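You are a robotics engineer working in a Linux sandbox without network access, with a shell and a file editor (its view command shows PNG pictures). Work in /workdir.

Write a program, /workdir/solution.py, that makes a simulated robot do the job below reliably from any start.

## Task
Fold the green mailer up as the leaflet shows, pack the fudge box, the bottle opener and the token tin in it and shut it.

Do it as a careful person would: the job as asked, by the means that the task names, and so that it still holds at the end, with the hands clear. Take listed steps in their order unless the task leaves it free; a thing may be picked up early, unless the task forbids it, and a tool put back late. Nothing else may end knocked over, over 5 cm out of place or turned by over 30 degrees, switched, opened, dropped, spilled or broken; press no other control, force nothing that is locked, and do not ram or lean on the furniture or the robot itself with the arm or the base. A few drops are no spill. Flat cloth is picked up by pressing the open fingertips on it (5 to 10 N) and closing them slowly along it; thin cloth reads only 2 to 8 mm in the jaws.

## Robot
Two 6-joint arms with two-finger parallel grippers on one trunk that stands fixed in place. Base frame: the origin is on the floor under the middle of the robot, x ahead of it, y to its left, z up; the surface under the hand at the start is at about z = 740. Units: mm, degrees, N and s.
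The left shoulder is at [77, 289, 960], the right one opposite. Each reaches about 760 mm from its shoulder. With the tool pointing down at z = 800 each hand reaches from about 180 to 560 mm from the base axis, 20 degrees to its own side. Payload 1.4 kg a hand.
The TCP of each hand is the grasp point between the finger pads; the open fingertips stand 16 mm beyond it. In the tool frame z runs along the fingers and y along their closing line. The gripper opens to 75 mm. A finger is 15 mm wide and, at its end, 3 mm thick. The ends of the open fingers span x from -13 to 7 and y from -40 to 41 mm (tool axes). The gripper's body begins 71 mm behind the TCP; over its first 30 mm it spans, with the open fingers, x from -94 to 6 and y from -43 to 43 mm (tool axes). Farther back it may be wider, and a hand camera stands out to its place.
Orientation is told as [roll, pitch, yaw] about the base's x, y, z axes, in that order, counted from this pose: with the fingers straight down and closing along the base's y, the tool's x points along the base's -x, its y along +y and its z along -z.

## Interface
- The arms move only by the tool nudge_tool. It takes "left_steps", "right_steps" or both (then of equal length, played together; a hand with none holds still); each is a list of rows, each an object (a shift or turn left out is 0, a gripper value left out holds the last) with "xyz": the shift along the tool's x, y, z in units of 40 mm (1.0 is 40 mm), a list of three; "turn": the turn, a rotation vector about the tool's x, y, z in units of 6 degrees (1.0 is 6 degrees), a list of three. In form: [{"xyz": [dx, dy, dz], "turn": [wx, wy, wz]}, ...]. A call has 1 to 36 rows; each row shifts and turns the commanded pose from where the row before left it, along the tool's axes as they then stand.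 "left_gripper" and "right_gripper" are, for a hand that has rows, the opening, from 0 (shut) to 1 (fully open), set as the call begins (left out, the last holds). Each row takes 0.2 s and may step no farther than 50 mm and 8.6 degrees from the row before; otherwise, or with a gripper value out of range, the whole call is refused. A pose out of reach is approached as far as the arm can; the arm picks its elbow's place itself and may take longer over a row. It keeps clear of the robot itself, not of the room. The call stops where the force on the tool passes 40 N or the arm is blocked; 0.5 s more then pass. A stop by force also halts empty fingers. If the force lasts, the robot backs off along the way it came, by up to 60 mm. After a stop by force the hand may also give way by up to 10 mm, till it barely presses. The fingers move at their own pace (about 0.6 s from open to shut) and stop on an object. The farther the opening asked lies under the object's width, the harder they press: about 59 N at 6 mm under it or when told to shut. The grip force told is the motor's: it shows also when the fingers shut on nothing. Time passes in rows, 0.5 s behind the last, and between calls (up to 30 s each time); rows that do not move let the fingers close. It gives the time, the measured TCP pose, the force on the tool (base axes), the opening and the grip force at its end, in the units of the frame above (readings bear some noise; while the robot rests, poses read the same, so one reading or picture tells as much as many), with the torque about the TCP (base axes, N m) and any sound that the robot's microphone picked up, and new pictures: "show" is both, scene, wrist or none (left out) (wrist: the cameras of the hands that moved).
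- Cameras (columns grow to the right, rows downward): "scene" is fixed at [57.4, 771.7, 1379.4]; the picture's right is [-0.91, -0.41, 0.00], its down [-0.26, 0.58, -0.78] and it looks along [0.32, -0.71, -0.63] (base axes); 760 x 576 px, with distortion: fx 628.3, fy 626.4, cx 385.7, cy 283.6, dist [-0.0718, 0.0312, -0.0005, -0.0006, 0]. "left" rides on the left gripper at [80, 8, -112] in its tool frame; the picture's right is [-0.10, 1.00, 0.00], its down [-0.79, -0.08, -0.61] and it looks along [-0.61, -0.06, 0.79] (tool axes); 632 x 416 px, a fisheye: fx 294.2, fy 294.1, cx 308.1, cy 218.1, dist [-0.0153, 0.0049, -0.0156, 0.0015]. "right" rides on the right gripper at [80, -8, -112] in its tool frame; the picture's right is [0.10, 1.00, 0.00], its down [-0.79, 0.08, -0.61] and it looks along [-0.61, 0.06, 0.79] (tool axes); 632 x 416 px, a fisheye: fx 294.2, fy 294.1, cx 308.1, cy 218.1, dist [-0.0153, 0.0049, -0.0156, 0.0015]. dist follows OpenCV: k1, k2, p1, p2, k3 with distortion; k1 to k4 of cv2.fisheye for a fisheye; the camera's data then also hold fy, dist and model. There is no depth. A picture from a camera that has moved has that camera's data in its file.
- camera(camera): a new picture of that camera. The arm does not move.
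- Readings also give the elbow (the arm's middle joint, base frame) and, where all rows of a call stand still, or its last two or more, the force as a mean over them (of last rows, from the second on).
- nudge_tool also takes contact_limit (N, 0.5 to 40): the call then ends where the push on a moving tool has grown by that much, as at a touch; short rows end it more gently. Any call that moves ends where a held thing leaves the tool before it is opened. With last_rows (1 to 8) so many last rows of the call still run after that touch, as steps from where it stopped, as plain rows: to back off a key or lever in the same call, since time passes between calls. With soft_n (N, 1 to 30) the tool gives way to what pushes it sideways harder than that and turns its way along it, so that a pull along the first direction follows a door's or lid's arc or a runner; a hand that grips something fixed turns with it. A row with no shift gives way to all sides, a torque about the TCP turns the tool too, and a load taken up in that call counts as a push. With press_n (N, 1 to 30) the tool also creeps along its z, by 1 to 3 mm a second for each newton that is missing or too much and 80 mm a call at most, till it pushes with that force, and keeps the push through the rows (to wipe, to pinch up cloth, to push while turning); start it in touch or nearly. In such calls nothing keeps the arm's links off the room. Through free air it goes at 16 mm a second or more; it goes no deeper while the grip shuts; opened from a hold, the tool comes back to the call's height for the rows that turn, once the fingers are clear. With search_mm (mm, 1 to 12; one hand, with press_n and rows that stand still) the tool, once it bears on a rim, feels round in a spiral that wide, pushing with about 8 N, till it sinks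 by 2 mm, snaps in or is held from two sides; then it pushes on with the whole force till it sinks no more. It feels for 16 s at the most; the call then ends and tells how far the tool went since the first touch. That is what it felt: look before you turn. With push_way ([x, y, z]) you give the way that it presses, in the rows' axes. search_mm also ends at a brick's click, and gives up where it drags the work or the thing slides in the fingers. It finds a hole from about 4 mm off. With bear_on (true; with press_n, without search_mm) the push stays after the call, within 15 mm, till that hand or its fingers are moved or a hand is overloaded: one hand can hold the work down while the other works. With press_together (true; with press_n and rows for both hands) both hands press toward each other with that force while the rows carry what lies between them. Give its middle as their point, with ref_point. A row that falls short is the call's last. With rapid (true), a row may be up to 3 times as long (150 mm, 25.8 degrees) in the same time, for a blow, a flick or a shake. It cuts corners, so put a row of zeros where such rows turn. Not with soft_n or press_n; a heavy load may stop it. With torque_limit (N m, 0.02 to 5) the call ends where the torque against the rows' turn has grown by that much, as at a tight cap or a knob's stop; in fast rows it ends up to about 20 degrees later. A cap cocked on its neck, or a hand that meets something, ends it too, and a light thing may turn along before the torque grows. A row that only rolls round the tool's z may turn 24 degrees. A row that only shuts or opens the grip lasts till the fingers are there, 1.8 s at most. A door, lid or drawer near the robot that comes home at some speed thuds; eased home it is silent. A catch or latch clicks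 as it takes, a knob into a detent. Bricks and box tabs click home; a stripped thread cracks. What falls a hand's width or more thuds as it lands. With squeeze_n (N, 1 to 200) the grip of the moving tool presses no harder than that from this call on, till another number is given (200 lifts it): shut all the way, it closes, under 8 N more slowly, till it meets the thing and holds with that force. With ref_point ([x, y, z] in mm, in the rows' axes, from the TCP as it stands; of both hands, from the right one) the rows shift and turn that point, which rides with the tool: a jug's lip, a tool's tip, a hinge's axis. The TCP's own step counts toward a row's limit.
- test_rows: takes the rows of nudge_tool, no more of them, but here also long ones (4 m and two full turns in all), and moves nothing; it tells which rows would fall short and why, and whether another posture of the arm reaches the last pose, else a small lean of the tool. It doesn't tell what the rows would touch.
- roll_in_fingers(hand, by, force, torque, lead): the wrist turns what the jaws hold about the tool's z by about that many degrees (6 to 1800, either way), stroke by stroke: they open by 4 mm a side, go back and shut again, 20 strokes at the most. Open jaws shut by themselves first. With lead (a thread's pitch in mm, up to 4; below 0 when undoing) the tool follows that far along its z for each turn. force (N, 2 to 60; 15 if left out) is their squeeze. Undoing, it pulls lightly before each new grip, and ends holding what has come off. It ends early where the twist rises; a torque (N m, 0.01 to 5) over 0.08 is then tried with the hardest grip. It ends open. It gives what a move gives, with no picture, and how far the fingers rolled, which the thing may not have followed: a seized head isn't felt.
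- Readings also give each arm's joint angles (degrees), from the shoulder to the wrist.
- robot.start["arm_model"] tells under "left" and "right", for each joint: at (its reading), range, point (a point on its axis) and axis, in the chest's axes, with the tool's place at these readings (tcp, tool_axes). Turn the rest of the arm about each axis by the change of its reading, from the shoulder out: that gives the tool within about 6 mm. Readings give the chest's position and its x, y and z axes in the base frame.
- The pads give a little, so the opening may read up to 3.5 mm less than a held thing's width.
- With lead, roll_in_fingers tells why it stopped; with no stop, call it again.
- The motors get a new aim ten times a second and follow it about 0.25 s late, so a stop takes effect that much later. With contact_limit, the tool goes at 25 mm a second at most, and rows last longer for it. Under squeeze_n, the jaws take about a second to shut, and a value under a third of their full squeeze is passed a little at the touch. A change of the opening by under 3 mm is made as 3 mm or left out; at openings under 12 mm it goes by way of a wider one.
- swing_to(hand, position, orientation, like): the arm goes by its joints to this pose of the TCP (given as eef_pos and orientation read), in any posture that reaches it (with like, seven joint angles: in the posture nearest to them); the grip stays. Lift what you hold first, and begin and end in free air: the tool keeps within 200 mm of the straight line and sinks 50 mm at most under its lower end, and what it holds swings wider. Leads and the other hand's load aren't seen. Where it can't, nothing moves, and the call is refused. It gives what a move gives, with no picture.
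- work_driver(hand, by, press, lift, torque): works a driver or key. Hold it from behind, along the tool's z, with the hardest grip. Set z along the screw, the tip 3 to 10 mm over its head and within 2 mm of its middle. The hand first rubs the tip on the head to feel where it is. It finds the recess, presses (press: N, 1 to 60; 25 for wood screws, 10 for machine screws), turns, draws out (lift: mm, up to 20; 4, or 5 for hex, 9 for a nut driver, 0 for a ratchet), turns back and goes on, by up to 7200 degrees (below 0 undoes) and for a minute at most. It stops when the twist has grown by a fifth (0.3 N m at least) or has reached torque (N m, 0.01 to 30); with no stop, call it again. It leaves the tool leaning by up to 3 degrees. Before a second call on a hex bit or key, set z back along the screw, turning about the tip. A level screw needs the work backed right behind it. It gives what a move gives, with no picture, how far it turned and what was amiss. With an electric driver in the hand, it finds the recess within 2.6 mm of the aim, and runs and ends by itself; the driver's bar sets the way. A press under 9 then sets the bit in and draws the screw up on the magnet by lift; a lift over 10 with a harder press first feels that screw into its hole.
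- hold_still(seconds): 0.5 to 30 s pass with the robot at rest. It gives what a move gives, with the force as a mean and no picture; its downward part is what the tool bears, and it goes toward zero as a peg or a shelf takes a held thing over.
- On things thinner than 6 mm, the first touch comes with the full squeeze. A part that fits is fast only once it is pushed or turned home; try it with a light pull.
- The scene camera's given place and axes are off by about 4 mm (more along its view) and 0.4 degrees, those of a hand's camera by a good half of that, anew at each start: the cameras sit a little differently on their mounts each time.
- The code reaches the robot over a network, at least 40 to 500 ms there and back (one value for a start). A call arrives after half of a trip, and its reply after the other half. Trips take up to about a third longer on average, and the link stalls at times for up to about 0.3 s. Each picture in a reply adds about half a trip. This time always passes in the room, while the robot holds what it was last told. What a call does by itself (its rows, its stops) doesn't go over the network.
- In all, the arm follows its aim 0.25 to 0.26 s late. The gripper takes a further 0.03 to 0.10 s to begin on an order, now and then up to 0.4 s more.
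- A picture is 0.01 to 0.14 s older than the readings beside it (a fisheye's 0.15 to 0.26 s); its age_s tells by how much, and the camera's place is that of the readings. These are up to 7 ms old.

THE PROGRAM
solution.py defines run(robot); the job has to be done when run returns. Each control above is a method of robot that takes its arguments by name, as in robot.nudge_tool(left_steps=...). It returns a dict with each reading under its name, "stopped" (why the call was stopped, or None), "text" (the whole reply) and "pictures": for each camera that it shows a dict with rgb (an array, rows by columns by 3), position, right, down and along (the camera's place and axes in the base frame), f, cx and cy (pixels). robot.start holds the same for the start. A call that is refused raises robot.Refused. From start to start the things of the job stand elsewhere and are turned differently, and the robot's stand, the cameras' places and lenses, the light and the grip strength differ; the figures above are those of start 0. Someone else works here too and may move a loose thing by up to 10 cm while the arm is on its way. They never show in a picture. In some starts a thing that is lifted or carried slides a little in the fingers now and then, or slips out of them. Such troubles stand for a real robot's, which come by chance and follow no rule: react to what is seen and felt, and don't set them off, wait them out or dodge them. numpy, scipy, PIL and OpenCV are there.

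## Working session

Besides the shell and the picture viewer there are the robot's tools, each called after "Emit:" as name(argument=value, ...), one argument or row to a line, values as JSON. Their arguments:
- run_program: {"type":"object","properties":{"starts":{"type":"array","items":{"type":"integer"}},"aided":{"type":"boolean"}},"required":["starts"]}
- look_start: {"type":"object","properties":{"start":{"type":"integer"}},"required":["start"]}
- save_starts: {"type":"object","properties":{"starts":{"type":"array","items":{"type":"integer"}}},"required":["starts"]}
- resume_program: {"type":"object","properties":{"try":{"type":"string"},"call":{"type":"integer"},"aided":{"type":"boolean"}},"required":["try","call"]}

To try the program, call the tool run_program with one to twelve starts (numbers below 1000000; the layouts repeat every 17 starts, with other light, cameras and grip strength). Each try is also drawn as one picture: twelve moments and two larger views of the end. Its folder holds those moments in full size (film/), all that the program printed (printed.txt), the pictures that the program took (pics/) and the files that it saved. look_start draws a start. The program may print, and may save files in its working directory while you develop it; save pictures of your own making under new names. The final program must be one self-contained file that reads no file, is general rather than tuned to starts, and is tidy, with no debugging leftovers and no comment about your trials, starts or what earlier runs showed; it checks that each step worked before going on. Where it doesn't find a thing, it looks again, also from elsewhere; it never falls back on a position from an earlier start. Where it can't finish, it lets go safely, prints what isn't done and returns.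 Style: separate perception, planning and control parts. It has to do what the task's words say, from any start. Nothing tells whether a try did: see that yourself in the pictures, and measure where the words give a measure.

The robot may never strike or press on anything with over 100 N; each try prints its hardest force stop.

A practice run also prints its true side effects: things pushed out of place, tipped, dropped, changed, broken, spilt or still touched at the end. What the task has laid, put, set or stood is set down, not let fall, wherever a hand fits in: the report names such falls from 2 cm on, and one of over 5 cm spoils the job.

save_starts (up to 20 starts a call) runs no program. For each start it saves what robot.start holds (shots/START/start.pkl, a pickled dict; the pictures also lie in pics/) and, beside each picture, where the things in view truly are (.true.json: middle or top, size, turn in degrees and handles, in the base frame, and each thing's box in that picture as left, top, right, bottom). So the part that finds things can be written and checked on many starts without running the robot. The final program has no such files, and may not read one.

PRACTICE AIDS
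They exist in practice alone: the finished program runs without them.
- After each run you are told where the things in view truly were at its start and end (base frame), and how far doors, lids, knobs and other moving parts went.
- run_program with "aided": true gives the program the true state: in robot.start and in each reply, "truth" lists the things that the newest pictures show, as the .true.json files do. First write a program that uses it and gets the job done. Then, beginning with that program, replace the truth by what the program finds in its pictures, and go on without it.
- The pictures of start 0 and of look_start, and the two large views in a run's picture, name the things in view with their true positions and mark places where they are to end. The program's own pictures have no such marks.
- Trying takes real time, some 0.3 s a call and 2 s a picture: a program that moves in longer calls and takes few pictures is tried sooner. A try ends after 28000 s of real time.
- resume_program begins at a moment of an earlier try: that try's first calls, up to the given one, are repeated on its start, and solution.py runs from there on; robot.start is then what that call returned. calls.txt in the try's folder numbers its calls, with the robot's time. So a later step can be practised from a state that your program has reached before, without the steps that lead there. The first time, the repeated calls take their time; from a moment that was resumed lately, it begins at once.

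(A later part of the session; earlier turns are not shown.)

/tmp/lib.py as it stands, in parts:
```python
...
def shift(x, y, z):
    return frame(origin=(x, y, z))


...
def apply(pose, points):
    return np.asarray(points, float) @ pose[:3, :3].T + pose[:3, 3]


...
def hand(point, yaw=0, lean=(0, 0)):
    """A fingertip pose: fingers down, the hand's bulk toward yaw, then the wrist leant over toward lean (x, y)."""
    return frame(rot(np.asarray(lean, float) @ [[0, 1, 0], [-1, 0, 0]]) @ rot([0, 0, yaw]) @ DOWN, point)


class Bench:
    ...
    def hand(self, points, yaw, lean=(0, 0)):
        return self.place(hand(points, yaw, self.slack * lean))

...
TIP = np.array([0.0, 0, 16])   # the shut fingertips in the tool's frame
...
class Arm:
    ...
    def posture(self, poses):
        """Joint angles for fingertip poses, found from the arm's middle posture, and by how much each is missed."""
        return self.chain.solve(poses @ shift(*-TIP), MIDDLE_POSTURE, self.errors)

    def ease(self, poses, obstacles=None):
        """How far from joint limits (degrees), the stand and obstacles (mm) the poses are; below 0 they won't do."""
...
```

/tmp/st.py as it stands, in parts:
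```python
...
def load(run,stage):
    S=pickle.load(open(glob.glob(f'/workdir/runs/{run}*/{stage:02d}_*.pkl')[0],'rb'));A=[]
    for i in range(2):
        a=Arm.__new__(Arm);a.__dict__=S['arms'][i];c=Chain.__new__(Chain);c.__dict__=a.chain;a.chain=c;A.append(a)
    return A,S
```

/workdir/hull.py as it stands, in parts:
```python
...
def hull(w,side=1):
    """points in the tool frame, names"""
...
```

View /tmp/w.png

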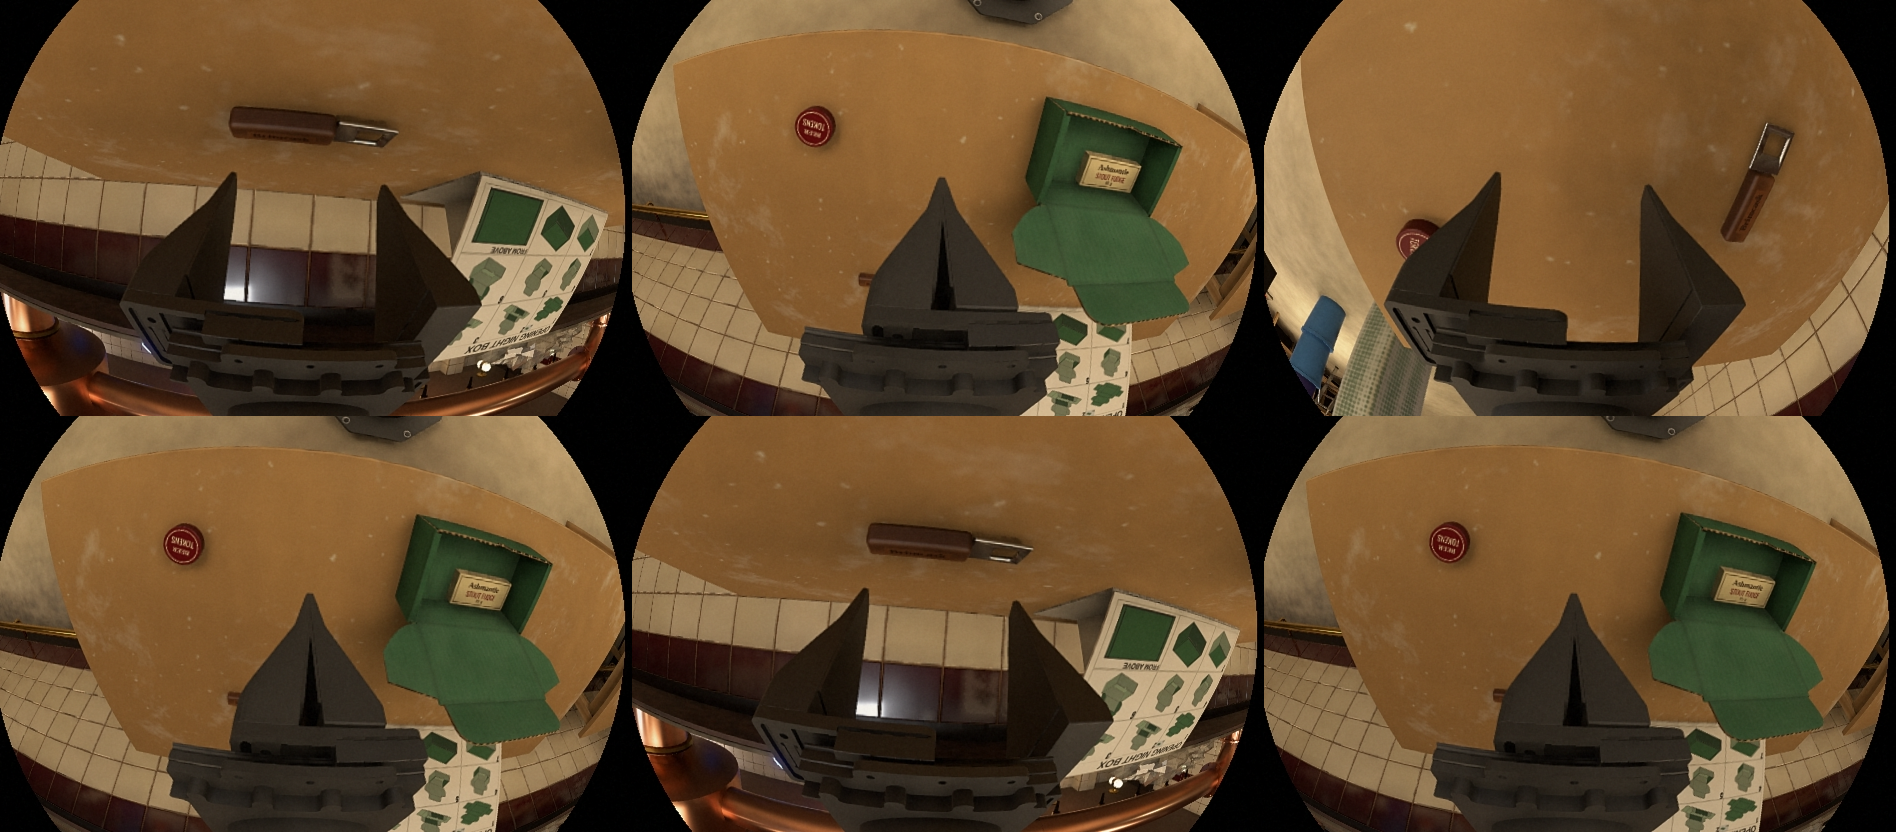

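```bash
cd /workdir && sed -n 355,410p runs/054_start92/log.txt | cut -c1-250; echo; grep -n "bottle" runs/048_start41/log.txt | cut -c1-200; cat runs/054_start92/printed.txt | tail -5
```

```text
683.0 down [-37.7, 23.2, 13.2] lag [-1.4, -0.0, 0.3] w 47.5 F [7, 3] L back ear=89.5 L front ear=89.5 L inner=86.0 L outer=89.6 L top=93.4 M=[409.0, 8.0, 741.0, -90.0, 0] R back ear=89.5 R inner=85.8 back=89.2 front=89.3 lid=-10.3
in box 0.81 [-28.0, 25.0, 2.6] 2.0
   item err fudge box [1.3, -0.7, -179.7] z 751.0 tilt 0
fit 0.02 [390, 398]
692.9 SEEN [414.5, 4.7] -90.6  cpu 0.2
   ERR [1.7, 0.6, -0.6] {'Lt': [90, 93], 'Li': [90, 86], 'Rt': [90, 94], 'Ri': [90, 86]}
== 12 pack the bottle opener 692.9
aside bottle opener [422.0, -252.0] False
approach bottle opener 0.59 [7.2, -5.8, 0.0, 0.0, 0.0, -2.0]
   item err bottle opener [5.2, -5.0, 0.0] z 748.0 tilt 0
703.7 on item [0.2, -9.2, 23.4] lag [-0.1, 5.8, 0.3] w 0.0 F [5, 5] L back ear=89.5 L front ear=89.5 L inner=86.0 L outer=89.6 L top=93.4 M=[409.0, 8.0, 741.0, -90.0, 0] back=89.2 front=89.3 lid=-10.3 tuck flap=16.9
fit 0.03 [402, 398]
710.7 SEEN [414.5, 5.9] -90.6  cpu 0.1
   ERR [1.7, 1.8, -0.5] {'Lt': [90, 93], 'Li': [90, 86], 'Rt': [90, 94], 'Ri': [90, 86]}
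approach bottle opener 0.1 [-56.1, -44.7, 0.0, 0.0, 0.0, 140.0]
spot bottle opener 0.65 [707.3, -286.5] 92.0
fit 0.01 [401, 396]
720.7 SEEN [414.6, 5.1] -90.6  cpu 0.2
   ERR [1.9, 1.0, -0.6] {'Lt': [90, 93], 'Li': [90, 86], 'Rt': [90, 94], 'Ri': [90, 86]}
aside bottle opener [422.0, -252.0] False
approach bottle opener 0.62 [7.0, -0.8, 0.0, 0.0, 0.0, -2.0]
   item err bottle opener [5.6, -4.2, 0.0] z 748.0 tilt 0
731.8 on item [-1.0, -9.2, 21.0] lag [1.0, 5.8, 2.7] w 0.0 F [1, 6] L back ear=89.5 L front ear=89.5 L inner=86.0 L outer=89.6 L top=93.4 M=[409.0, 8.0, 741.0, -90.0, 0] back=89.2 front=89.3 lid=-10.3 tuck flap=16.9
fit 0.03 [405, 403]
738.7 SEEN [414.2, 5.2] -90.6  cpu 0.2
   ERR [1.5, 1.1, -0.6] {'Lt': [90, 93], 'Li': [90, 86], 'Rt': [90, 94], 'Ri': [90, 86]}
approach bottle opener 0.61 [-12.1, -21.0, 0.0, 0.0, 0.0, 82.0]
   item err bottle opener [-3.6, 0.1, 0.0] z 748.0 tilt 0
fit 0.03 [400, 391]
748.7 SEEN [415.1, 5.4] -90.5  cpu 0.2
   ERR [2.3, 1.3, -0.5] {'Lt': [90, 93], 'Li': [90, 86], 'Rt': [90, 94], 'Ri': [90, 86]}
aside bottle opener [434.0, -252.0] True
approach bottle opener 0.72 [4.8, -1.7, 0.0, 0.0, 0.0, 0.0]
   item err bottle opener [1.2, -1.6, 0.0] z 748.0 tilt 0
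758.0 at item [-1.9, -2.0, 8.7] lag [-1.1, 2.0, -1.3] w 54.1 F [1, 9] L back ear=89.5 L front ear=89.5 L inner=86.0 L outer=89.6 L top=93.4 M=[409.0, 8.0, 741.0, -90.0, 0] R back ear=89.5 R inner=85.8 R outer=89.6 R top=93.6
760.9 gripped [-6.1, -2.7, 9.2] lag [3.1, 2.7, -1.8] w 23.4 F [0, 8] L back ear=89.5 L front ear=89.5 L inner=86.0 L outer=89.6 L top=93.4 M=[409.0, 8.0, 741.0, -90.0, 0] R back ear=89.5 R inner=85.8 R outer=89.6 R top=93.6
fit 0.05 [401, 395]
770.4 SEEN [414.8, 5.5] -90.5  cpu 0.2
   ERR [2.0, 1.4, -0.5] {'Lt': [90, 93], 'Li': [90, 86], 'Rt': [90, 94], 'Ri': [90, 86]}
approach bottle opener 0.76 [-6.8, 2.0, 0.0, 0.0, 0.0, 0.0]
   item err bottle opener [-1.5, -0.1, 0.0] z 748.0 tilt 0
779.1 at item [-2.6, -0.3, 4.3] lag [-0.4, 0.3, 1.2] w 53.8 F [0, 2] L front ear=89.5 L inner=86.0 L outer=89.6 L top=93.4 M=[409.0, 8.0, 741.0, -90.0, 0] R back ear=89.5 R front ear=89.5 R inner=85.8 R outer=89.6 R top=93.6
781.9 gripped [-1.5, 0.2, 3.0] lag [-1.5, -0.2, 2.5] w 23.5 F [0, 3] L front ear=89.5 L inner=86.0 L outer=89.6 L top=93.4 M=[409.0, 8.0, 741.0, -90.0, 0] R back ear=89.5 R front ear=89.5 R inner=85.8 R outer=89.6 R top=93.6
in hand 0.48 [-3.0, -0.0, 0.0, -0.0, 0.0, -2.0]
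fit 0.01 [410]
787.0 SEEN [415.9, 3.5] -90.4  cpu 0.1
   ERR [3.2, -0.6, -0.4] {'Lt': [90, 93], 'Rt': [90, 94], 'Ri': [90, 86]}
790.3 above [-25.9, -26.1, 87.8] lag [5.9, 4.1, 2.3] w 23.5 F [0, 10] L back ear=89.5 L front ear=89.5 L inner=86.0 L outer=89.6 L top=93.4 M=[409.0, 8.0, 741.0, -90.0, 0] R inner=85.8 R top=93.6 back=89.2 front=89.3 lid=-10.3
798.2 in [-27.2, -16.7, 38.4] lag [7.2, -5.3, -8.1] w 23.5 F [1, 2] L back ear=89.5 L front ear=89.5 L inner=86.0 L outer=89.6 L top=93.4 M=[409.0, 8.0, 741.0, -90.0, 0] R front ear=89.5 R inner=85.8 R top=93.6 back=89.2 front=89.3 lid=-10.3
800.0 down [-22.6, -21.8, 7.1] lag [2.6, -0.2, 0.0] w 23.5 F [0, 2] L back ear=89.5 L front ear=89.5 L inner=86.0 L outer=89.6 L top=93.4 M=[409.0, 8.0, 741.0, -90.0, 0] R front ear=89.5 R inner=85.8 R outer=89.6 R top=93.6 back=89.2 front=89.3
in box 0.54 [-22.0, -24.0, 2.6] 4.0
   item err bottle opener [-0.8, 1.6, 0.5] z 751.0 tilt 0
fit 0.05 [417, 397]
811.0 SEEN [413.9, 5.3] -90.0  cpu 1.2
   ERR [2.1, 1.2, 0.0] {'Li': [90, 86], 'Rt': [90, 94], 'Ri': [90, 86]}
== 13 pack the token tin 811.0

47:spot bottle opener 0.62 [703.2, -291.1] 90.0
51:   item err bottle opener [-3.4, -7.2, 0.1] z 748.0 tilt 0
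done 998
```

```bash
cd /workdir && cat src/j_hands.py src/b_kin.py; cat x/dbg.py x/dev.py
```

```text
# ======================================================================
# Control: moves that several steps share
# ======================================================================

TABLE_FRICTION = 0.55
PIN = 18   # the force that keeps the mailer from sliding


class Hands(Scout):
    """Two hands at work on the mailer."""

    def __init__(self, rig):
        super().__init__(rig)
        self.locked = set()    # the sides whose tabs were heard to lock
        self.pressed = set()   # the sides, and the lid, that were felt to be pressed home

    def arm_at(self, side):
        """The arm on the robot's left (-1) or right (1)."""
        return self.rig.left if side == LEFT else self.rig.right

    def lies_at(self, target, within, turned):
        off = gap(self.box, target)
        return np.linalg.norm(off[:2]) < within and abs(off[5]) < turned

    def lift(self, *arms, by=60):
        """Straight up; the fingers part first, so that nothing clings to them."""
        self.rig.move({arm: shift(0, 0, by) @ arm.goal for arm in arms},
                      grips={arm: max(arm.width, 14) for arm in arms}, wait=3)

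    def come_down(self, poses, height=70, **options):
        """From above along the fingers, and slowly for the last bit."""
        self.rig.move({arm: [shift(*p[:3, 2] * z / p[2, 2]) @ p for z in (height, 15)] for arm, p in poses.items()},
                      speed=180, rest=2, **options)
        self.rig.move({arm: shift(0, 0, 2) @ p for arm, p in poses.items()}, speed=40)

    def grip_card(self, *arms, **options):
        self.rig.grip(dict.fromkeys(arms, 0), **options)
        if not all(1 < arm.width < 5 for arm in arms):
            raise Trouble("the fingers missed the card")

    def sweep(self, worker, poses, forces, holder, stand, speed=60, rest=1):
        """One hand pushes along poses while the other pins the base against that push."""
        forces = np.zeros((len(poses), 3)) + forces
        self.rig.move({worker: poses, holder: [stand] * len(poses)}, speed=speed, rest=rest,
                      push={worker: forces, holder: forces * [-1, -1, 0] - PIN * UP})

    def drive(self, worker, poses, forces, holder, stand, bench, stride=2, gain=0.15):
        """Sweep in short stretches, and push harder or softer by how far the hand lags after each."""
        extra = aside = 0
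        for first in range(0, len(poses), stride):
            part = slice(first, first + stride)
            ways = unit(forces[part])
            self.sweep(worker, poses[part], forces[part] + extra * ways + aside * bench.vector([1, 0, 0]), holder, stand, 70)
            note(f"drive {extra:.1f} {aside:.1f}", worker, bench)
            lag = gap(worker.goal, worker.pose)[:3]
            extra = np.clip(extra + gain * lag @ ways[-1], -2, 9)
            aside = np.clip(aside + 0.1 * lag @ bench.vector([1, 0, 0]), -3, 3)

    def steer(self, ways, forces, grips=None, gain=0.12):
        """Follow poses one by one, {arm: poses}; the expected forces are trimmed by how far each hand lags."""
        trim = {arm: np.zeros(3) for arm in ways}
        for i in range(max(len(way) for way in ways.values())):
            self.rig.move({arm: way[i] for arm, way in ways.items()}, push={arm: forces[arm][i] + trim[arm] for arm in ways},
                          speed=70, grips=grips)
            for arm in ways:
                trim[arm] = np.clip(trim[arm] + gain * gap(arm.goal, arm.pose)[:3], -3, 3)
                note(f"steer {np.round(trim[arm] @ self.box[:3, :3], 1)}", arm, Bench(self.box))

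    def dwell(self, seconds=5):
        """A crease that is held for some seconds springs back less."""
        self.rig.take(self.rig.robot.hold_still(seconds=seconds))
        note("held")


# ======================================================================
# Model: the arm's kinematics, and how the true hand differs from its reading
# ======================================================================

JOINTS = [0, 1, 3, 4, 5, 6]
STIFFNESS = np.radians([80, 80, 80, 40, 10, 10])           # N m per degree
FRICTION_LAG = np.array([0.3, 1.25, 0.9, 0.7, 0.7, 0.55])  # degrees
BACKLASH = 0.14
MIDDLE_POSTURE = np.array([0.0, 40, 90, 50, 90, 0])
# joint zeros (6), base shift and turn (6), tool shift and turn (6), sag of joints 2 to 5 (4)
ERROR_SPREAD = np.array([1, 1, 1, 4, 1, 1, 15, 15, 8, 1, 1.5, 1, 2, 2, 2, .3, .3, .3, .05, .08, .3, .5])
ERROR_MEAN = np.concatenate([np.zeros(18), [0.03, 0.03, 0.5, 0.8]])


class Chain:
    """Forward and inverse kinematics of one arm; all methods take batches."""

    def __init__(self, model, chest):
        self.at = np.array(model["at"])[JOINTS]
        self.limits = np.array(model["range"])[JOINTS]
        self.points = np.array(model["point"])[JOINTS] + chest
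        self.axes = unit(np.array(model["axis"])[JOINTS])
        axes = Rotation.from_matrix(np.array(model["tool_axes"]).T).as_matrix()
        self.tool = frame(axes, np.array(model["tcp"]) + chest)

    def links(self, q):
        """The tool's pose, and a point and the axis of each joint."""
        turns = rot((q - self.at)[..., None] * self.axes)
        moves = frame(turns, self.points - (turns @ self.points[..., None])[..., 0])
        pose, points, axes = frame(origin=np.zeros(q.shape[:-1] + (3,))), [], []
        for i in range(6):
            points.append(pose[..., :3, :3] @ self.points[i] + pose[..., :3, 3])
            axes.append(pose[..., :3, :3] @ self.axes[i])
            pose = pose @ moves[..., i, :, :]
        return pose @ self.tool, np.stack(points, -2), np.stack(axes, -2)

    def read_pose(self, q):
        return self.links(q)[0]

    def jacobian(self, q, tool_point=(0, 0, 0)):
        """Shift (mm) and turn (degrees) per degree of each joint."""
        pose, points, axes = self.links(q)
        at = pose[..., :3, :3] @ np.asarray(tool_point, float) + pose[..., :3, 3]
        return np.swapaxes(np.concatenate([np.radians(np.cross(axes, at[..., None, :] - points)), axes], -1), -1, -2)

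    def weight_torque(self, q):
        pose, points, axes = self.links(q)
        hand = pose[..., :3, :3] @ np.array([-43.0, 0, -110]) + pose[..., :3, 3]
        masses = [(points[..., 1:3, :].mean(-2), 1.3, 1), (points[..., 2:4, :].mean(-2), 1.0, 2),
                  (points[..., 4, :], 0.4, 3), (hand, 1.0, 5)]
        return sum((np.cross(c[..., None, :] - points, [0, 0, -9.81e-3 * kg]) * axes).sum(-1) * (np.arange(6) <= last)
                   for c, kg, last in masses)

    def true_pose(self, q, errors):
        sag = self.weight_torque(q) * np.insert(errors[..., 18:22], [0, 4], 0, -1)
        base = frame(origin=errors[..., 6:9]) @ turn_about(self.points[0], errors[..., 9:12])
        return base @ self.read_pose(q + errors[..., :6] + sag) @ frame(rot(errors[..., 15:18]), errors[..., 12:15])

    def solve(self, poses, q, errors=None):
        """Joint angles for the poses (true ones, given errors), and by how much each is missed; the place counts most."""
        q = np.broadcast_to(q, poses.shape[:-2] + (6,)).copy()
        scale = np.repeat([1, 0.6], 3)
        low, high = self.limits[:, 0] + 2, self.limits[:, 1] - 2
        for _ in range(40):
            miss = gap(poses, self.read_pose(q) if errors is None else self.true_pose(q, errors)) * scale
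            if np.abs(miss).max() < 0.01:
                break
            j = self.jacobian(q) * scale[:, None]
            pull = miss[..., None, :] @ j
            j = j * ~((q[..., None, :] <= low) & (pull < 0) | (q[..., None, :] >= high) & (pull > 0))
            jt = np.swapaxes(j, -1, -2)
            step = np.linalg.solve(jt @ j + 0.002 * np.eye(6), jt @ miss[..., None])[..., 0]
            step /= np.maximum(1, np.abs(step).max(-1, keepdims=True) / 25)
            q = np.clip(q + step, low, high)
        return q, np.linalg.norm(miss, axis=-1)
import pickle, json, os, sys, time
LOG=open('log.txt','w')
def _f(x):
    if isinstance(x,np.ndarray): return np.round(x.astype(float),1).tolist()
    if isinstance(x,(float,np.floating)): return round(float(x),2)
    if isinstance(x,dict): return {k:_f(v) for k,v in x.items()}
    if isinstance(x,(list,tuple)): return [_f(v) for v in x]
    return x
def log(*a): print(*[_f(x) for x in a],file=LOG,flush=True)
def tru(reply):
    o={}
    for t in reply.get('truth',[]):
        n=t['name'].replace('green mailer ','').replace('left','L').replace('right','R').replace(' wall','')
        if 'now' in t: o[n]=t['now'] if abs(t["now"])>1.2 else None
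        elif n=='green mailer': o['M']=t['centre']+[t['yaw'],t['tilt']]
    return ' '.join(f'{k}={v}' for k,v in sorted(o.items()) if v is not None)
JOB=None;DRY=globals().get('DRY',False);TRUTH={};GAUGE=np.eye(4);NV=[0]
TN={'front':'front wall','back':'back wall','lid':'lid','tuck':'tuck flap'}
for _s,_n in((-1,'left'),(1,'right')):
    for _k,_v in{'front ear':'front ear','back ear':'back ear','outer':'outer wall','top':'wall top','inner':'inner wall','wing':'lid wing'}.items(): TN[_k,_s]=f'{_n} {_v}'
def short(k): return k if isinstance(k,str) else 'LxR'[k[1]+1]+''.join(w[0] for w in k[0].split())
def tpose(n):
    t=TRUTH.get(n);return None if t is None else GAUGE@flat_pose(*t['centre'][:2],t['yaw'])
def tangles(): return {k:TRUTH['green mailer '+v]['now'] for k,v in TN.items() if 'green mailer '+v in TRUTH}
def note(t,arm=None,bench=None):
    rig=JOB.rig;x=[]
    if arm:
        B=bench.frame[:3,:3].T
        x=[bench.tip(arm),'lag',B@gap(arm.goal,arm.pose)[:3],'w',arm.width,'F',[int(np.linalg.norm(a.force)) for a in rig.arms]]
    log(round(rig.reply['t'],1),t,*x,tru(rig.reply))
    if any(x['name']=='green mailer' and x['centre'][2]<700 for x in rig.reply.get('truth',[])): raise Fatal('fell')
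class Fatal(Exception): pass
def note_item(item):
    p=tpose(item.name)
    if p is not None: log('   item err',item.name,gap(item.pose,p)[[0,1,5]],'z',TRUTH[item.name]['centre'][2],'tilt',TRUTH[item.name]['tilt'])
_take=Rig.take
def _t(self,reply):
    _take(self,reply)
    for l in reply.get('text','').split('\n'):
        if l.strip() and not l.startswith(('t:','left','right','chest','truth','stops so','stopped in')) and not DRY: log('  TXT',reply.get('t'),l[:150])
Rig.take=_t
_look=Rig.look;SAVED=open('views.pkl','wb');LOOKS=[]
def _l(self,arm):
    v=_look(self,arm);TRUTH.update({t['name']:t for t in self.seen.get('truth',[])});NV[0]+=1;v.n=NV[0];v.truth={t['name']:t for t in self.seen.get('truth',[])}
    if not DRY:
        pickle.dump(dict(kind='view',n=NV[0],t=self.reply['t'],arm=arm.name,pose=v.pose,q=v.q,wood=arm.wood,mount=arm.mount,width=arm.width,truth=self.seen.get('truth'),gauge=GAUGE,
            pic=dict(self.seen['pictures'][arm.name],rgb=cv2.imencode('.png',np.uint8(v.rgb),[cv2.IMWRITE_PNG_COMPRESSION,1])[1])),SAVED);SAVED.flush()
    return v
Rig.look=_l
_measure=Scout.measure
def _m(self,views,changes,most=0.25):
    TRUTH.clear();[TRUTH.update(v.truth) for v in views];LOOKS[:]=[v.n for v in views];box,angles=self.box,dict(self.angles);t0=time.process_time()
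    if DRY: self.angles.update(changes)
    ok=_measure(self,views,changes,most);M,A=tpose('green mailer'),tangles()
    if DRY: self.box,self.angles=box,{**angles,**changes}
    pickle.dump(dict(kind='measure',views=list(LOOKS),box=box,angles=angles,changes=changes,M=M,A=A,stage=STAGE[0]),SAVED);SAVED.flush()
    log(round(self.rig.reply['t'],1),'SEEN' if ok else 'UNSEEN',self.box[:2,3],round(yaw_of(self.box),1),' '.join(f'{short(k)}:{self.angles[k]:.0f}' for k in CREASES if k in changes or abs(self.angles[k]-angles[k])>3),f'cpu {time.process_time()-t0:.1f}')
    if M is not None:
        e=gap(self.box,M)[[0,1,5]];bad={short(k):(round(self.angles[k]),round(a)) for k,a in A.items() if abs(self.angles[k]-a)>3}
        log('   ERR',e,bad)
        if TRUTH['green mailer']['centre'][2]<700: raise Fatal('fell')
        if OVERRIDE:
            if np.abs(e).max()>4 or not ok: self.box=M;log('   override pose')
            for k,a in A.items():
                if abs(self.angles[k]-a)>6 or not ok: self.angles[k]=a
            return True
    return ok
Scout.measure=_m;STAGE=['']
class Spy:
    def __init__(s,r): s.r=r
    def __getattr__(s,k): return getattr(s.r,k)
    def camera(s,**k): Rig.seen=s.r.camera(**k);return Rig.seen
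    def swing_to(s,**k):
        try: return s.r.swing_to(**k)
        except s.r.Refused as e: log('refused',e);raise
def run(robot):
    global JOB,GAUGE
    robot=Spy(robot)
    if FROM:
        S=pickle.load(open(FROM,'rb'));rig=Rig.__new__(Rig);rig.robot=robot;rig.reply=robot.start;rig.load=None;rig.clicks=0;job=Job(rig)
        for i,n in enumerate(('left','right')):
            a=Arm.__new__(Arm);a.__dict__=S['arms'][i];c=Chain.__new__(Chain);c.__dict__=a.chain;a.chain=c;setattr(rig,n,a)
        rig.arms=[rig.left,rig.right];job.__dict__.update(S['job']);GAUGE=S['gauge'];job.table=Table.__new__(Table);job.table.__dict__=S['table']
        for it,p in zip(job.items,S['poses']): it.pose=p
    else: job=Job(Rig(robot));rig=job.rig
    JOB=job
    if DRY: robot.sync(rig)
    def mark(n):
        STAGE[0]=n
        pickle.dump(dict(arms=[dict(a.__dict__,chain=a.chain.__dict__) for a in rig.arms],job={k:v for k,v in job.__dict__.items() if k not in('rig','items','table')},
            poses=[i.pose for i in job.items],table=job.table.__dict__,gauge=GAUGE,t=rig.reply['t']),open(n.replace(' ','_')+'.pkl','wb'))
        log('==',n,rig.reply['t'])
    n='survey'
    try:
        if not FROM:
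            job.survey();M=tpose('green mailer')
            if M is not None: GAUGE=job.box@inv(M)
            log('SURVEY',job.box[:2,3],yaw_of(job.box),'gauge',gap(GAUGE,np.eye(4))[[0,1,5]],job.table.__dict__)
            for it in job.items: note_item(it)
        on=not FROM
        for i,st in enumerate(job.stages()):
            on=on or i==FIRST
            if on:
                n=f'{i:02d} {st.name}';mark(n);job.achieve(st)
                if i==LAST: break
        mark('99 end');print('done',round(rig.reply['t']))
    except (Trouble,Fatal) as e: log('FAILED',n,e);print('failed',n,e)
```

```bash
cd /workdir && cat dry.py | head -80; grep -n "def hand" -A14 src/a_geom.py; for f in runs/0[45]*/log.txt; do grep -H "^aside.*False" $f; done | cut -c1-120
```

```text
"""kinematic stand-in: checks syntax, reach and row limits of solution.py"""
import sys;sys.stderr=sys.stdout
import sys,os,pickle,runpy,numpy as np
D='/tmp/dry'+sys.argv[1];os.makedirs(D,exist_ok=True);os.chdir(D)
G=runpy.run_path('/workdir/solution.py');g=G['run'].__globals__
from scipy.spatial.transform import Rotation
p0=np.array([[-3,0,5,12],[-25,0,-35,25],[-43,25,-85,30],[-43,-25,-85,30],[-70,0,-85,28],[-43,0,-130,32],[85,8,-118,25],[30,0,-118,20],[-43,0,-166,35]],float)
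RAD=np.r_[p0[:,3],35,30,35,36,45,45];NM=['tip','fing','bodyA','bodyB','bodyC','motor','cam','boom','j5','j5m','j5n','j4','fore1','fore2','fore3']
def sph(a,q):
    P,pts,ax=a.chain.links(q);c=g['apply'](P,p0[:,:3]*[1,1 if a.name=='left' else -1,1])
    j4,el=pts[3],pts[2];w=c[8];out=ax[4]*np.sign(ax[4]@(pts[4]-w))
    return np.vstack([c,w+65*out,j4+50*out,j4,j4+.2*(el-j4),j4+.45*(el-j4),j4+.7*(el-j4)])
WARN=[]
sys.path.insert(0,'/workdir');from hull import hull,ball
def polydist(o,p):
    a=o[None];b=np.roll(o,-1,0)[None];p=p[:,None];t=np.clip(((p-a)*(b-a)).sum(-1)/((b-a)**2).sum(-1),0,1)
    d=np.linalg.norm(p-a-t[...,None]*(b-a),axis=-1).min(1)
    c=((a[...,1]>p[...,1])!=(b[...,1]>p[...,1]))&(p[...,0]<(b[...,0]-a[...,0])*(p[...,1]-a[...,1])/(b[...,1]-a[...,1]+1e-9)+a[...,0])
    return np.where(c.sum(1)%2,0,d)
import traceback
def where():
    F=[f for f in traceback.extract_stack() if 'solution' in f.filename][1:];c=lambda f:f.line.replace("self.","").replace("rig.","")
    F=[f for f in F if f.name not in("go_to","move","send","sweep","press","grip","travel","nudge_tool","settle","steer","drive","come_down","lift")]
    return F[-1].name+':'+c(F[-1])[:48]
class Robot:
    class Refused(Exception): pass
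    def __init__(s,n):
        s.start=pickle.load(open(f'/workdir/shots/{n}/start.pkl','rb'));s.r=dict(s.start);s.n=0
        s.a={h:g['Arm'](h,s.start) for h in('left','right')}
    def sync(s,rig):
        for a in rig.arms: s.a[a.name].aim=a.aim;s.a[a.name].q=a.q
    def nudge_tool(s,**k):
        s.n+=1;T={};Q={'left':[],'right':[]}
        for h,a in s.a.items():
            rows=k.get(h+'_steps',[]);assert len(rows)<=36;T[h]=[] if rows else [sph(a,a.q)]
            for row in rows:
                d=np.array(row.get('xyz',[0,0,0]))*40;w=np.array(row.get('turn',[0,0,0]))*6
                assert np.linalg.norm(d)<=50 and np.linalg.norm(w)<=8.6,(d,w)
                a.aim=a.aim@g['frame'](g['rot'](w),d);q=a.chain.solve(a.aim,a.q)[0];f=g['FRICTION_LAG'];a.q=np.clip(a.q,q-f,q+f);T[h].append(sph(a,a.q));Q[h].append(a.q)
            P=a.chain.read_pose(a.q);s.r[h+'_eef_pos']=P[:3,3];s.r[h+'_orientation']=Rotation.from_matrix(P[:3,:3]@g['DOWN']).as_euler('xyz',degrees=True)
            s.r[h+'_joint angles']=np.insert(a.q,2,0)
            if h+'_gripper' in k:
                s.r[h+'_gripper_width']=75*k[h+'_gripper'];f=sys._getframe()
                while f and f.f_code.co_name!='take_up': f=f.f_back
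                if f and k[h+'_gripper']==0: s.r[h+'_gripper_width']=f.f_locals['item'].grip_width
                if 'grip_card' in [x.name for x in traceback.extract_stack()]: s.r[h+'_gripper_width']=2.5
                if 'lock_tabs' in [x.name for x in traceback.extract_stack()] and k[h+'_gripper']==0: s.r[h+'_gripper_width']=9
                s.r['heard']='click'
        d=np.linalg.norm(np.array(T['left'])[:,:,None]-np.array(T['right'])[:,None],axis=-1)-RAD[:,None]-RAD
        if d.min()<22: i=np.unravel_index(d.argmin(),d.shape);WARN.append(f"{where()}: {d.min():.0f} {NM[i[1]]}-{NM[i[2]]}")
        for h in T:
            c=np.array(T[h])[...,:3];d=np.linalg.norm(np.maximum(0,np.maximum(c-[163,440,855],[-200,-440,815]-c)),axis=-1)-RAD
            if d.min()<22: WARN.append(f"{where()}: stand {d.min():.0f} {h} {NM[d.min(0).argmin()]}")
            J=g.get('JOB')
            if J and J.table and Q[h]:
                c=np.array(T[h])[...,:3];d=(LAY['table']['far']-c[...,0])*.87+(c[...,2]-740)*.5-RAD;d[np.abs(c[...,1]-50)>300]=99
                if d.min()<15: WARN.append(f"{where()}: leaflet {d.min():.0f} {h} {NM[d.min(0).argmin()]}")
            if J and J.angles['back']>5 and Q[h]:
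                a=s.a[h];H=hull(s.r[h+'_gripper_width'],1 if h=='left' else -1);PP=g['panel_poses'](J.angles)
                err=J.rig.left.errors if h=='left' else J.rig.right.errors
                qs=np.array(Q[h]);qs=np.vstack([qs,(qs[1:]+qs[:-1])/2]);TP=a.chain.true_pose(qs,err);best={}
                C={k:np.einsum('nij,pj->npi',TP[:,:3,:3],v)+TP[:,None,:3,3] for k,v in H.items()}
                off=TP[:,:3,3]-a.chain.read_pose(qs)[:,:3,3];S=np.array([sph(a,q) for q in qs])+off[:,None]
                for i in range(9,14): C[NM[i]]=S[:,i,None]+ball((0,0,0),RAD[i])
                for n in J.__dict__.get('avoid',('lid','tuck',('wing',1),('wing',-1))):
                    for kk,c in C.items():
                        if kk=='tip': continue
                        L=g['apply'](np.linalg.inv(J.box@PP[n]),c.reshape(-1,3));L=L[np.abs(L[:,2])<15]
                        if len(L):
                            d=np.hypot(L[:,2]-1.3,polydist(np.array(g['PANELS'][n][3]),L[:,:2])).min()
                            if d<10 and d<best.get(n,(99,))[0]: best[n]=(d,kk)
                if best: WARN.append(f"{where()}: {h} "+' '.join(f'{n}:{k}={d:.0f}' for n,(d,k) in best.items()))
                z=min((c[...,2].min()-740,k) for k,c in C.items() if k!='tip')
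                if z[0]<4: WARN.append(f"{where()}: {h} table {z[1]}={z[0]:.0f}")
        s.r['t']+=.7+.2*max(len(k.get(h+'_steps',[])) for h in s.a);return dict(s.r)
    def camera(s,camera):
        import cv2
        a=s.a[camera];pic=dict(s.start['pictures'][camera]);v=g['View'](pic);v.pose=a.chain.true_pose(a.q,g['ERROR_MEAN'])@a.mount;J=g['JOB'];ap=g['apply']
        im=np.empty(v.rgb.shape,np.uint8);im[:]=(120,103,90)
        def poly(P,o,z,c):
116:def hand(point, yaw=0, lean=(0, 0)):
117-    """A fingertip pose: fingers down, the hand's bulk toward yaw, then the wrist leant over toward lean (x, y)."""
118-    return frame(rot(np.asarray(lean, float) @ [[0, 1, 0], [-1, 0, 0]]) @ rot([0, 0, yaw]) @ DOWN, point)
119-
120-
121-class Bench:
122-    """The mailer's frame; with side -1 it is mirrored, so that one plan serves both ends."""
123-
124-    def __init__(self, box, side=1, slack=1.0):
125-        self.frame = box @ np.diag([side, 1.0, 1, 1])
126-        self.slack = np.array([slack, 1])   # the share of each lean that is used
127-        self.flip = np.diag([1, side, 1.0, 1])
128-
129-    def place(self, poses):
130-        return self.frame @ np.asarray(poses) @ self.flip
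--
132:    def hand(self, points, yaw, lean=(0, 0)):
133-        return self.place(hand(points, yaw, self.slack * lean))
134-
135-    def vector(self, v):
136-        return np.asarray(v, float) @ self.frame[:3, :3].T
137-
138-    def wrench(self, force, lever):
139-        force = self.vector(force)
140-        return np.concatenate([force, np.cross(self.vector(lever), force) / 1000])
141-
142-    def tip(self, arm):
143-        return apply(inv(self.frame), arm.pose[:3, 3])
runs/041_start16/log.txt:aside bottle opener [470.0, -384.0] False
runs/048_start47/log.txt:aside token tin [470.0, -384.0] False
runs/053_start85/log.txt:aside token tin [338.0, -228.0] False
runs/053_start85/log.txt:aside token tin [338.0, -228.0] False
runs/053_start85/log.txt:aside token tin [338.0, -228.0] False
runs/053_start85/log.txt:aside token tin [338.0, -228.0] False
runs/053_start85/log.txt:aside token tin [338.0, -228.0] False
runs/053_start85/log.txt:aside token tin [338.0, -228.0] False
runs/053_start85/log.txt:aside token tin [338.0, -228.0] False
runs/053_start85/log.txt:aside token tin [338.0, -228.0] False
runs/054_start92/log.txt:aside bottle opener [422.0, -252.0] False
runs/054_start92/log.txt:aside bottle opener [422.0, -252.0] False
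runs/056_start118/log.txt:aside bottle opener [458.0, -252.0] False
```

```bash
cd /workdir && cat hull.py; ./mk -16 0 99 free nodry; cp solution.py /tmp/devsol.py; ./tidy.py; md5sum solution.py; cat > /tmp/t1.py <<'E'
import pickle,numpy as np,sys
sys.path.insert(0,'/workdir');from hull import hull
exec(open('/tmp/lib.py').read())
S=pickle.load(open('/workdir/shots/7/start.pkl','rb'));a=Arm('right',S)
print(a.chain.points[0],a.chain.limits.T)
for x in (680,704,730,760,780):
  for turn in (0,90):
    row=[]
    for lean in range(10,66,5):
        P=hand([x,-279,746],turn,(-lean,0));q,m=a.posture(P)
        H=hull(0,-1);T=P@shift(*-TIP);z=min((apply(T,v)[:,2].min()-740,k) for k,v in H.items() if k!='tip')
        row.append(f'{lean}:{a.ease(P):.0f}/{z[0]:.0f}{z[1][:3]}')
    print(x,turn,' '.join(row))
P=hand([730,-279,746],0,(-40,0));print(a.posture(P))
E
python3 /tmp/t1.py; grep -n -A12 "^aside.*False" runs/056_start118/log.txt | cut -c1-160;  grep -n -A8 "^aside.*False" runs/048_start47/log.txt | cut -c1-160
```

```text
import numpy as np
def box(x,y,z,st=7):
    g=np.stack(np.meshgrid(*[np.linspace(a,b,max(2,int((b-a)/st)+1)) for a,b in(x,y,z)],indexing='ij'),-1)
    m=np.ones(g.shape[:3],bool);m[1:-1,1:-1,1:-1]=False;return g[m]
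def ball(c,r,n=60):
    i=np.arange(n)+.5;p=np.arccos(1-2*i/n);t=np.pi*(1+5**.5)*i
    return np.array(c)+r*np.c_[np.cos(t)*np.sin(p),np.sin(t)*np.sin(p),np.cos(p)]
def hull(w,side=1):
    """points in the tool frame, names"""
    P={}
    f=[]
    for z in np.arange(16,-72,-5.):
        x0=np.interp(-z,[-16,10,35,55,71],[-13,-27,-52,-88,-90]);t=np.interp(-z,[-16,44,71],[3,22,22])
        for s in(-1,1):
            for x in np.linspace(x0,7,max(2,int((7-x0)/7))):
                f+=[[x,s*w/2,z],[x,s*min(w/2+t,max(43,w/2+3)),z]]
    f=np.array(f);P['tip']=f[f[:,2]>-15];P['finger']=f[f[:,2]<=-15]
    P['body']=box((-94,6),(-43,43),(-101,-71))
    P['motor']=np.array([[-43+33*np.cos(a),33*np.sin(a),z] for a in np.arange(0,6.28,.25) for z in np.arange(-101,-200,-8)])
    P['cam']=np.vstack([ball((88,8*side,-120),24),box((-10,80),(-6,6),(-135,-120))])
    return P
1978 lines; over 130 columns: 0 max 128
8233b346d2db26a3ba3265afbfc9f141  solution.py
[  60. -300.  919.] [[-148.  -88.    2.  -88.    2. -118.]
 [ 173.  118.  175.   88.  178.  118.]]
680 0 10:-101/39fin 15:-160/38fin 20:-265/36fin 25:-30/35fin 30:23/33fin 35:43/31fin 40:49/28fin 45:52/16cam 50:54/2cam 55:54/-12cam 60:52/-26cam 65:42/-39cam
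680 90 10:-146/38fin 15:-133/36fin 20:7/34fin 25:29/32fin 30:29/29fin 35:29/27fin 40:29/24fin 45:28/21fin 50:28/18fin 55:28/15fin 60:27/11fin 65:26/4bod
704 0 10:-276/39fin 15:-550/38fin 20:-163/36fin 25:-174/35fin 30:-130/33fin 35:18/31fin 40:41/28fin 45:46/16cam 50:49/2cam 55:50/-12cam 60:50/-26cam 65:47/-39cam
704 90 10:-168/38fin 15:-314/36fin 20:-175/34fin 25:7/32fin 30:29/29fin 35:29/27fin 40:28/24fin 45:28/21fin 50:28/18fin 55:27/15fin 60:27/11fin 65:26/4bod
730 0 10:-307/39fin 15:-217/38fin 20:-429/36fin 25:-170/35fin 30:-312/33fin 35:-181/31fin 40:7/28fin 45:35/16cam 50:42/2cam 55:44/-12cam 60:45/-26cam 65:45/-39cam
730 90 10:-570/38fin 15:-443/36fin 20:-336/34fin 25:-139/32fin 30:-33/29fin 35:28/27fin 40:28/24fin 45:28/21fin 50:28/18fin 55:27/15fin 60:27/11fin 65:26/4bod
760 0 10:-1023/39fin 15:-263/38fin 20:-236/36fin 25:-132/35fin 30:-452/33fin 35:-165/31fin 40:-193/28fin 45:-117/16cam 50:20/2cam 55:35/-12cam 60:38/-26cam 65:39/-39cam
760 90 10:-306/38fin 15:-606/36fin 20:-260/34fin 25:-171/32fin 30:-260/29fin 35:-168/27fin 40:7/24fin 45:28/21fin 50:27/18fin 55:27/15fin 60:26/11fin 65:26/4bod
780 0 10:-384/39fin 15:-810/38fin 20:-203/36fin 25:-734/35fin 30:-260/33fin 35:-267/31fin 40:-397/28fin 45:-45/16cam 50:-155/2cam 55:7/-12cam 60:31/-26cam 65:33/-39cam
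780 90 10:-279/38fin 15:-767/36fin 20:-292/34fin 25:-202/32fin 30:-180/29fin 35:-312/27fin 40:-191/24fin 45:-34/21fin 50:25/18fin 55:27/15fin 60:26/11fin 65:26/4bod
(array([ 2.04640668, 88.50245226, 13.76370465, 35.74141016, 91.32232279,
        1.56113086]), np.float64(0.5103045945681065))
342:aside bottle opener [458.0, -252.0] False
343-approach bottle opener 0.7 [1.2, 0.8, 0.0, 0.0, 0.0, -2.0]
344-   item err bottle opener [1.1, -2.2, 0.8] z 748.0 tilt 0
345-709.4 on item [11.0, 3.8, 24.7] lag [-7.6, -2.9, -1.1] w 0.0 F [6, 7] L back ear=89.5 L front ear=89.5 L inner=85.5 L outer=89.6 L top=93.8 M=[441.0, 5.0, 7
346-fit 0.01 [356, 401]
347-716.9 SEEN [435.7, 8.2] -89.7  cpu 0.1
348-   ERR [0.8, 1.4, 0.1] {'Lt': [90, 94], 'Li': [90, 86], 'Rt': [90, 81], 'Ri': [90, 98]}
349-aside bottle opener [470.0, -252.0] True
350-approach bottle opener 0.72 [-4.4, -6.2, 0.0, 0.0, 0.0, 0.0]
351-   item err bottle opener [-1.7, -1.1, -0.2] z 748.0 tilt 0
352-727.3 at item [-8.6, 1.4, 8.6] lag [-0.4, -1.4, -1.2] w 53.9 F [4, 9] L front ear=89.5 L inner=85.5 L outer=89.6 L top=93.8 M=[441.0, 5.0, 741.0, -91.0, 0] 
353-730.4 gripped [-8.2, 1.4, 8.5] lag [-0.8, -1.4, -1.1] w 23.2 F [4, 7] L front ear=89.5 L inner=85.5 L outer=89.6 L top=93.8 M=[441.0, 5.0, 741.0, -91.0, 0] 
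354-fit 0.01 [363, 391]
62:aside token tin [470.0, -384.0] False
63-approach token tin 0.85 [-1.0, 4.0, 0.0, 0.0, 0.0, 0.0]
64-   item err token tin [1.1, 2.0, 67.4] z 748.0 tilt 0
65-157.6 on item [4.8, 3.5, 23.8] lag [-1.7, -1.7, -0.3] load [-2.4, -1.2, -4.8] w 0.0 F [3, 10] M=[353.0, 192.0, 741.0, -72.0, 0]
66-fit 0.01 [472, 336]
67-165.7 SEEN [351.2, 193.5] -71.2  cpu 0.2
68-   ERR [-0.8, 0.1, 0.2] {}
69-aside token tin [470.0, -384.0] True
70-approach token tin 0.9 [-4.0, 0.0, 0.0, 0.0, 0.0, 0.0]
```

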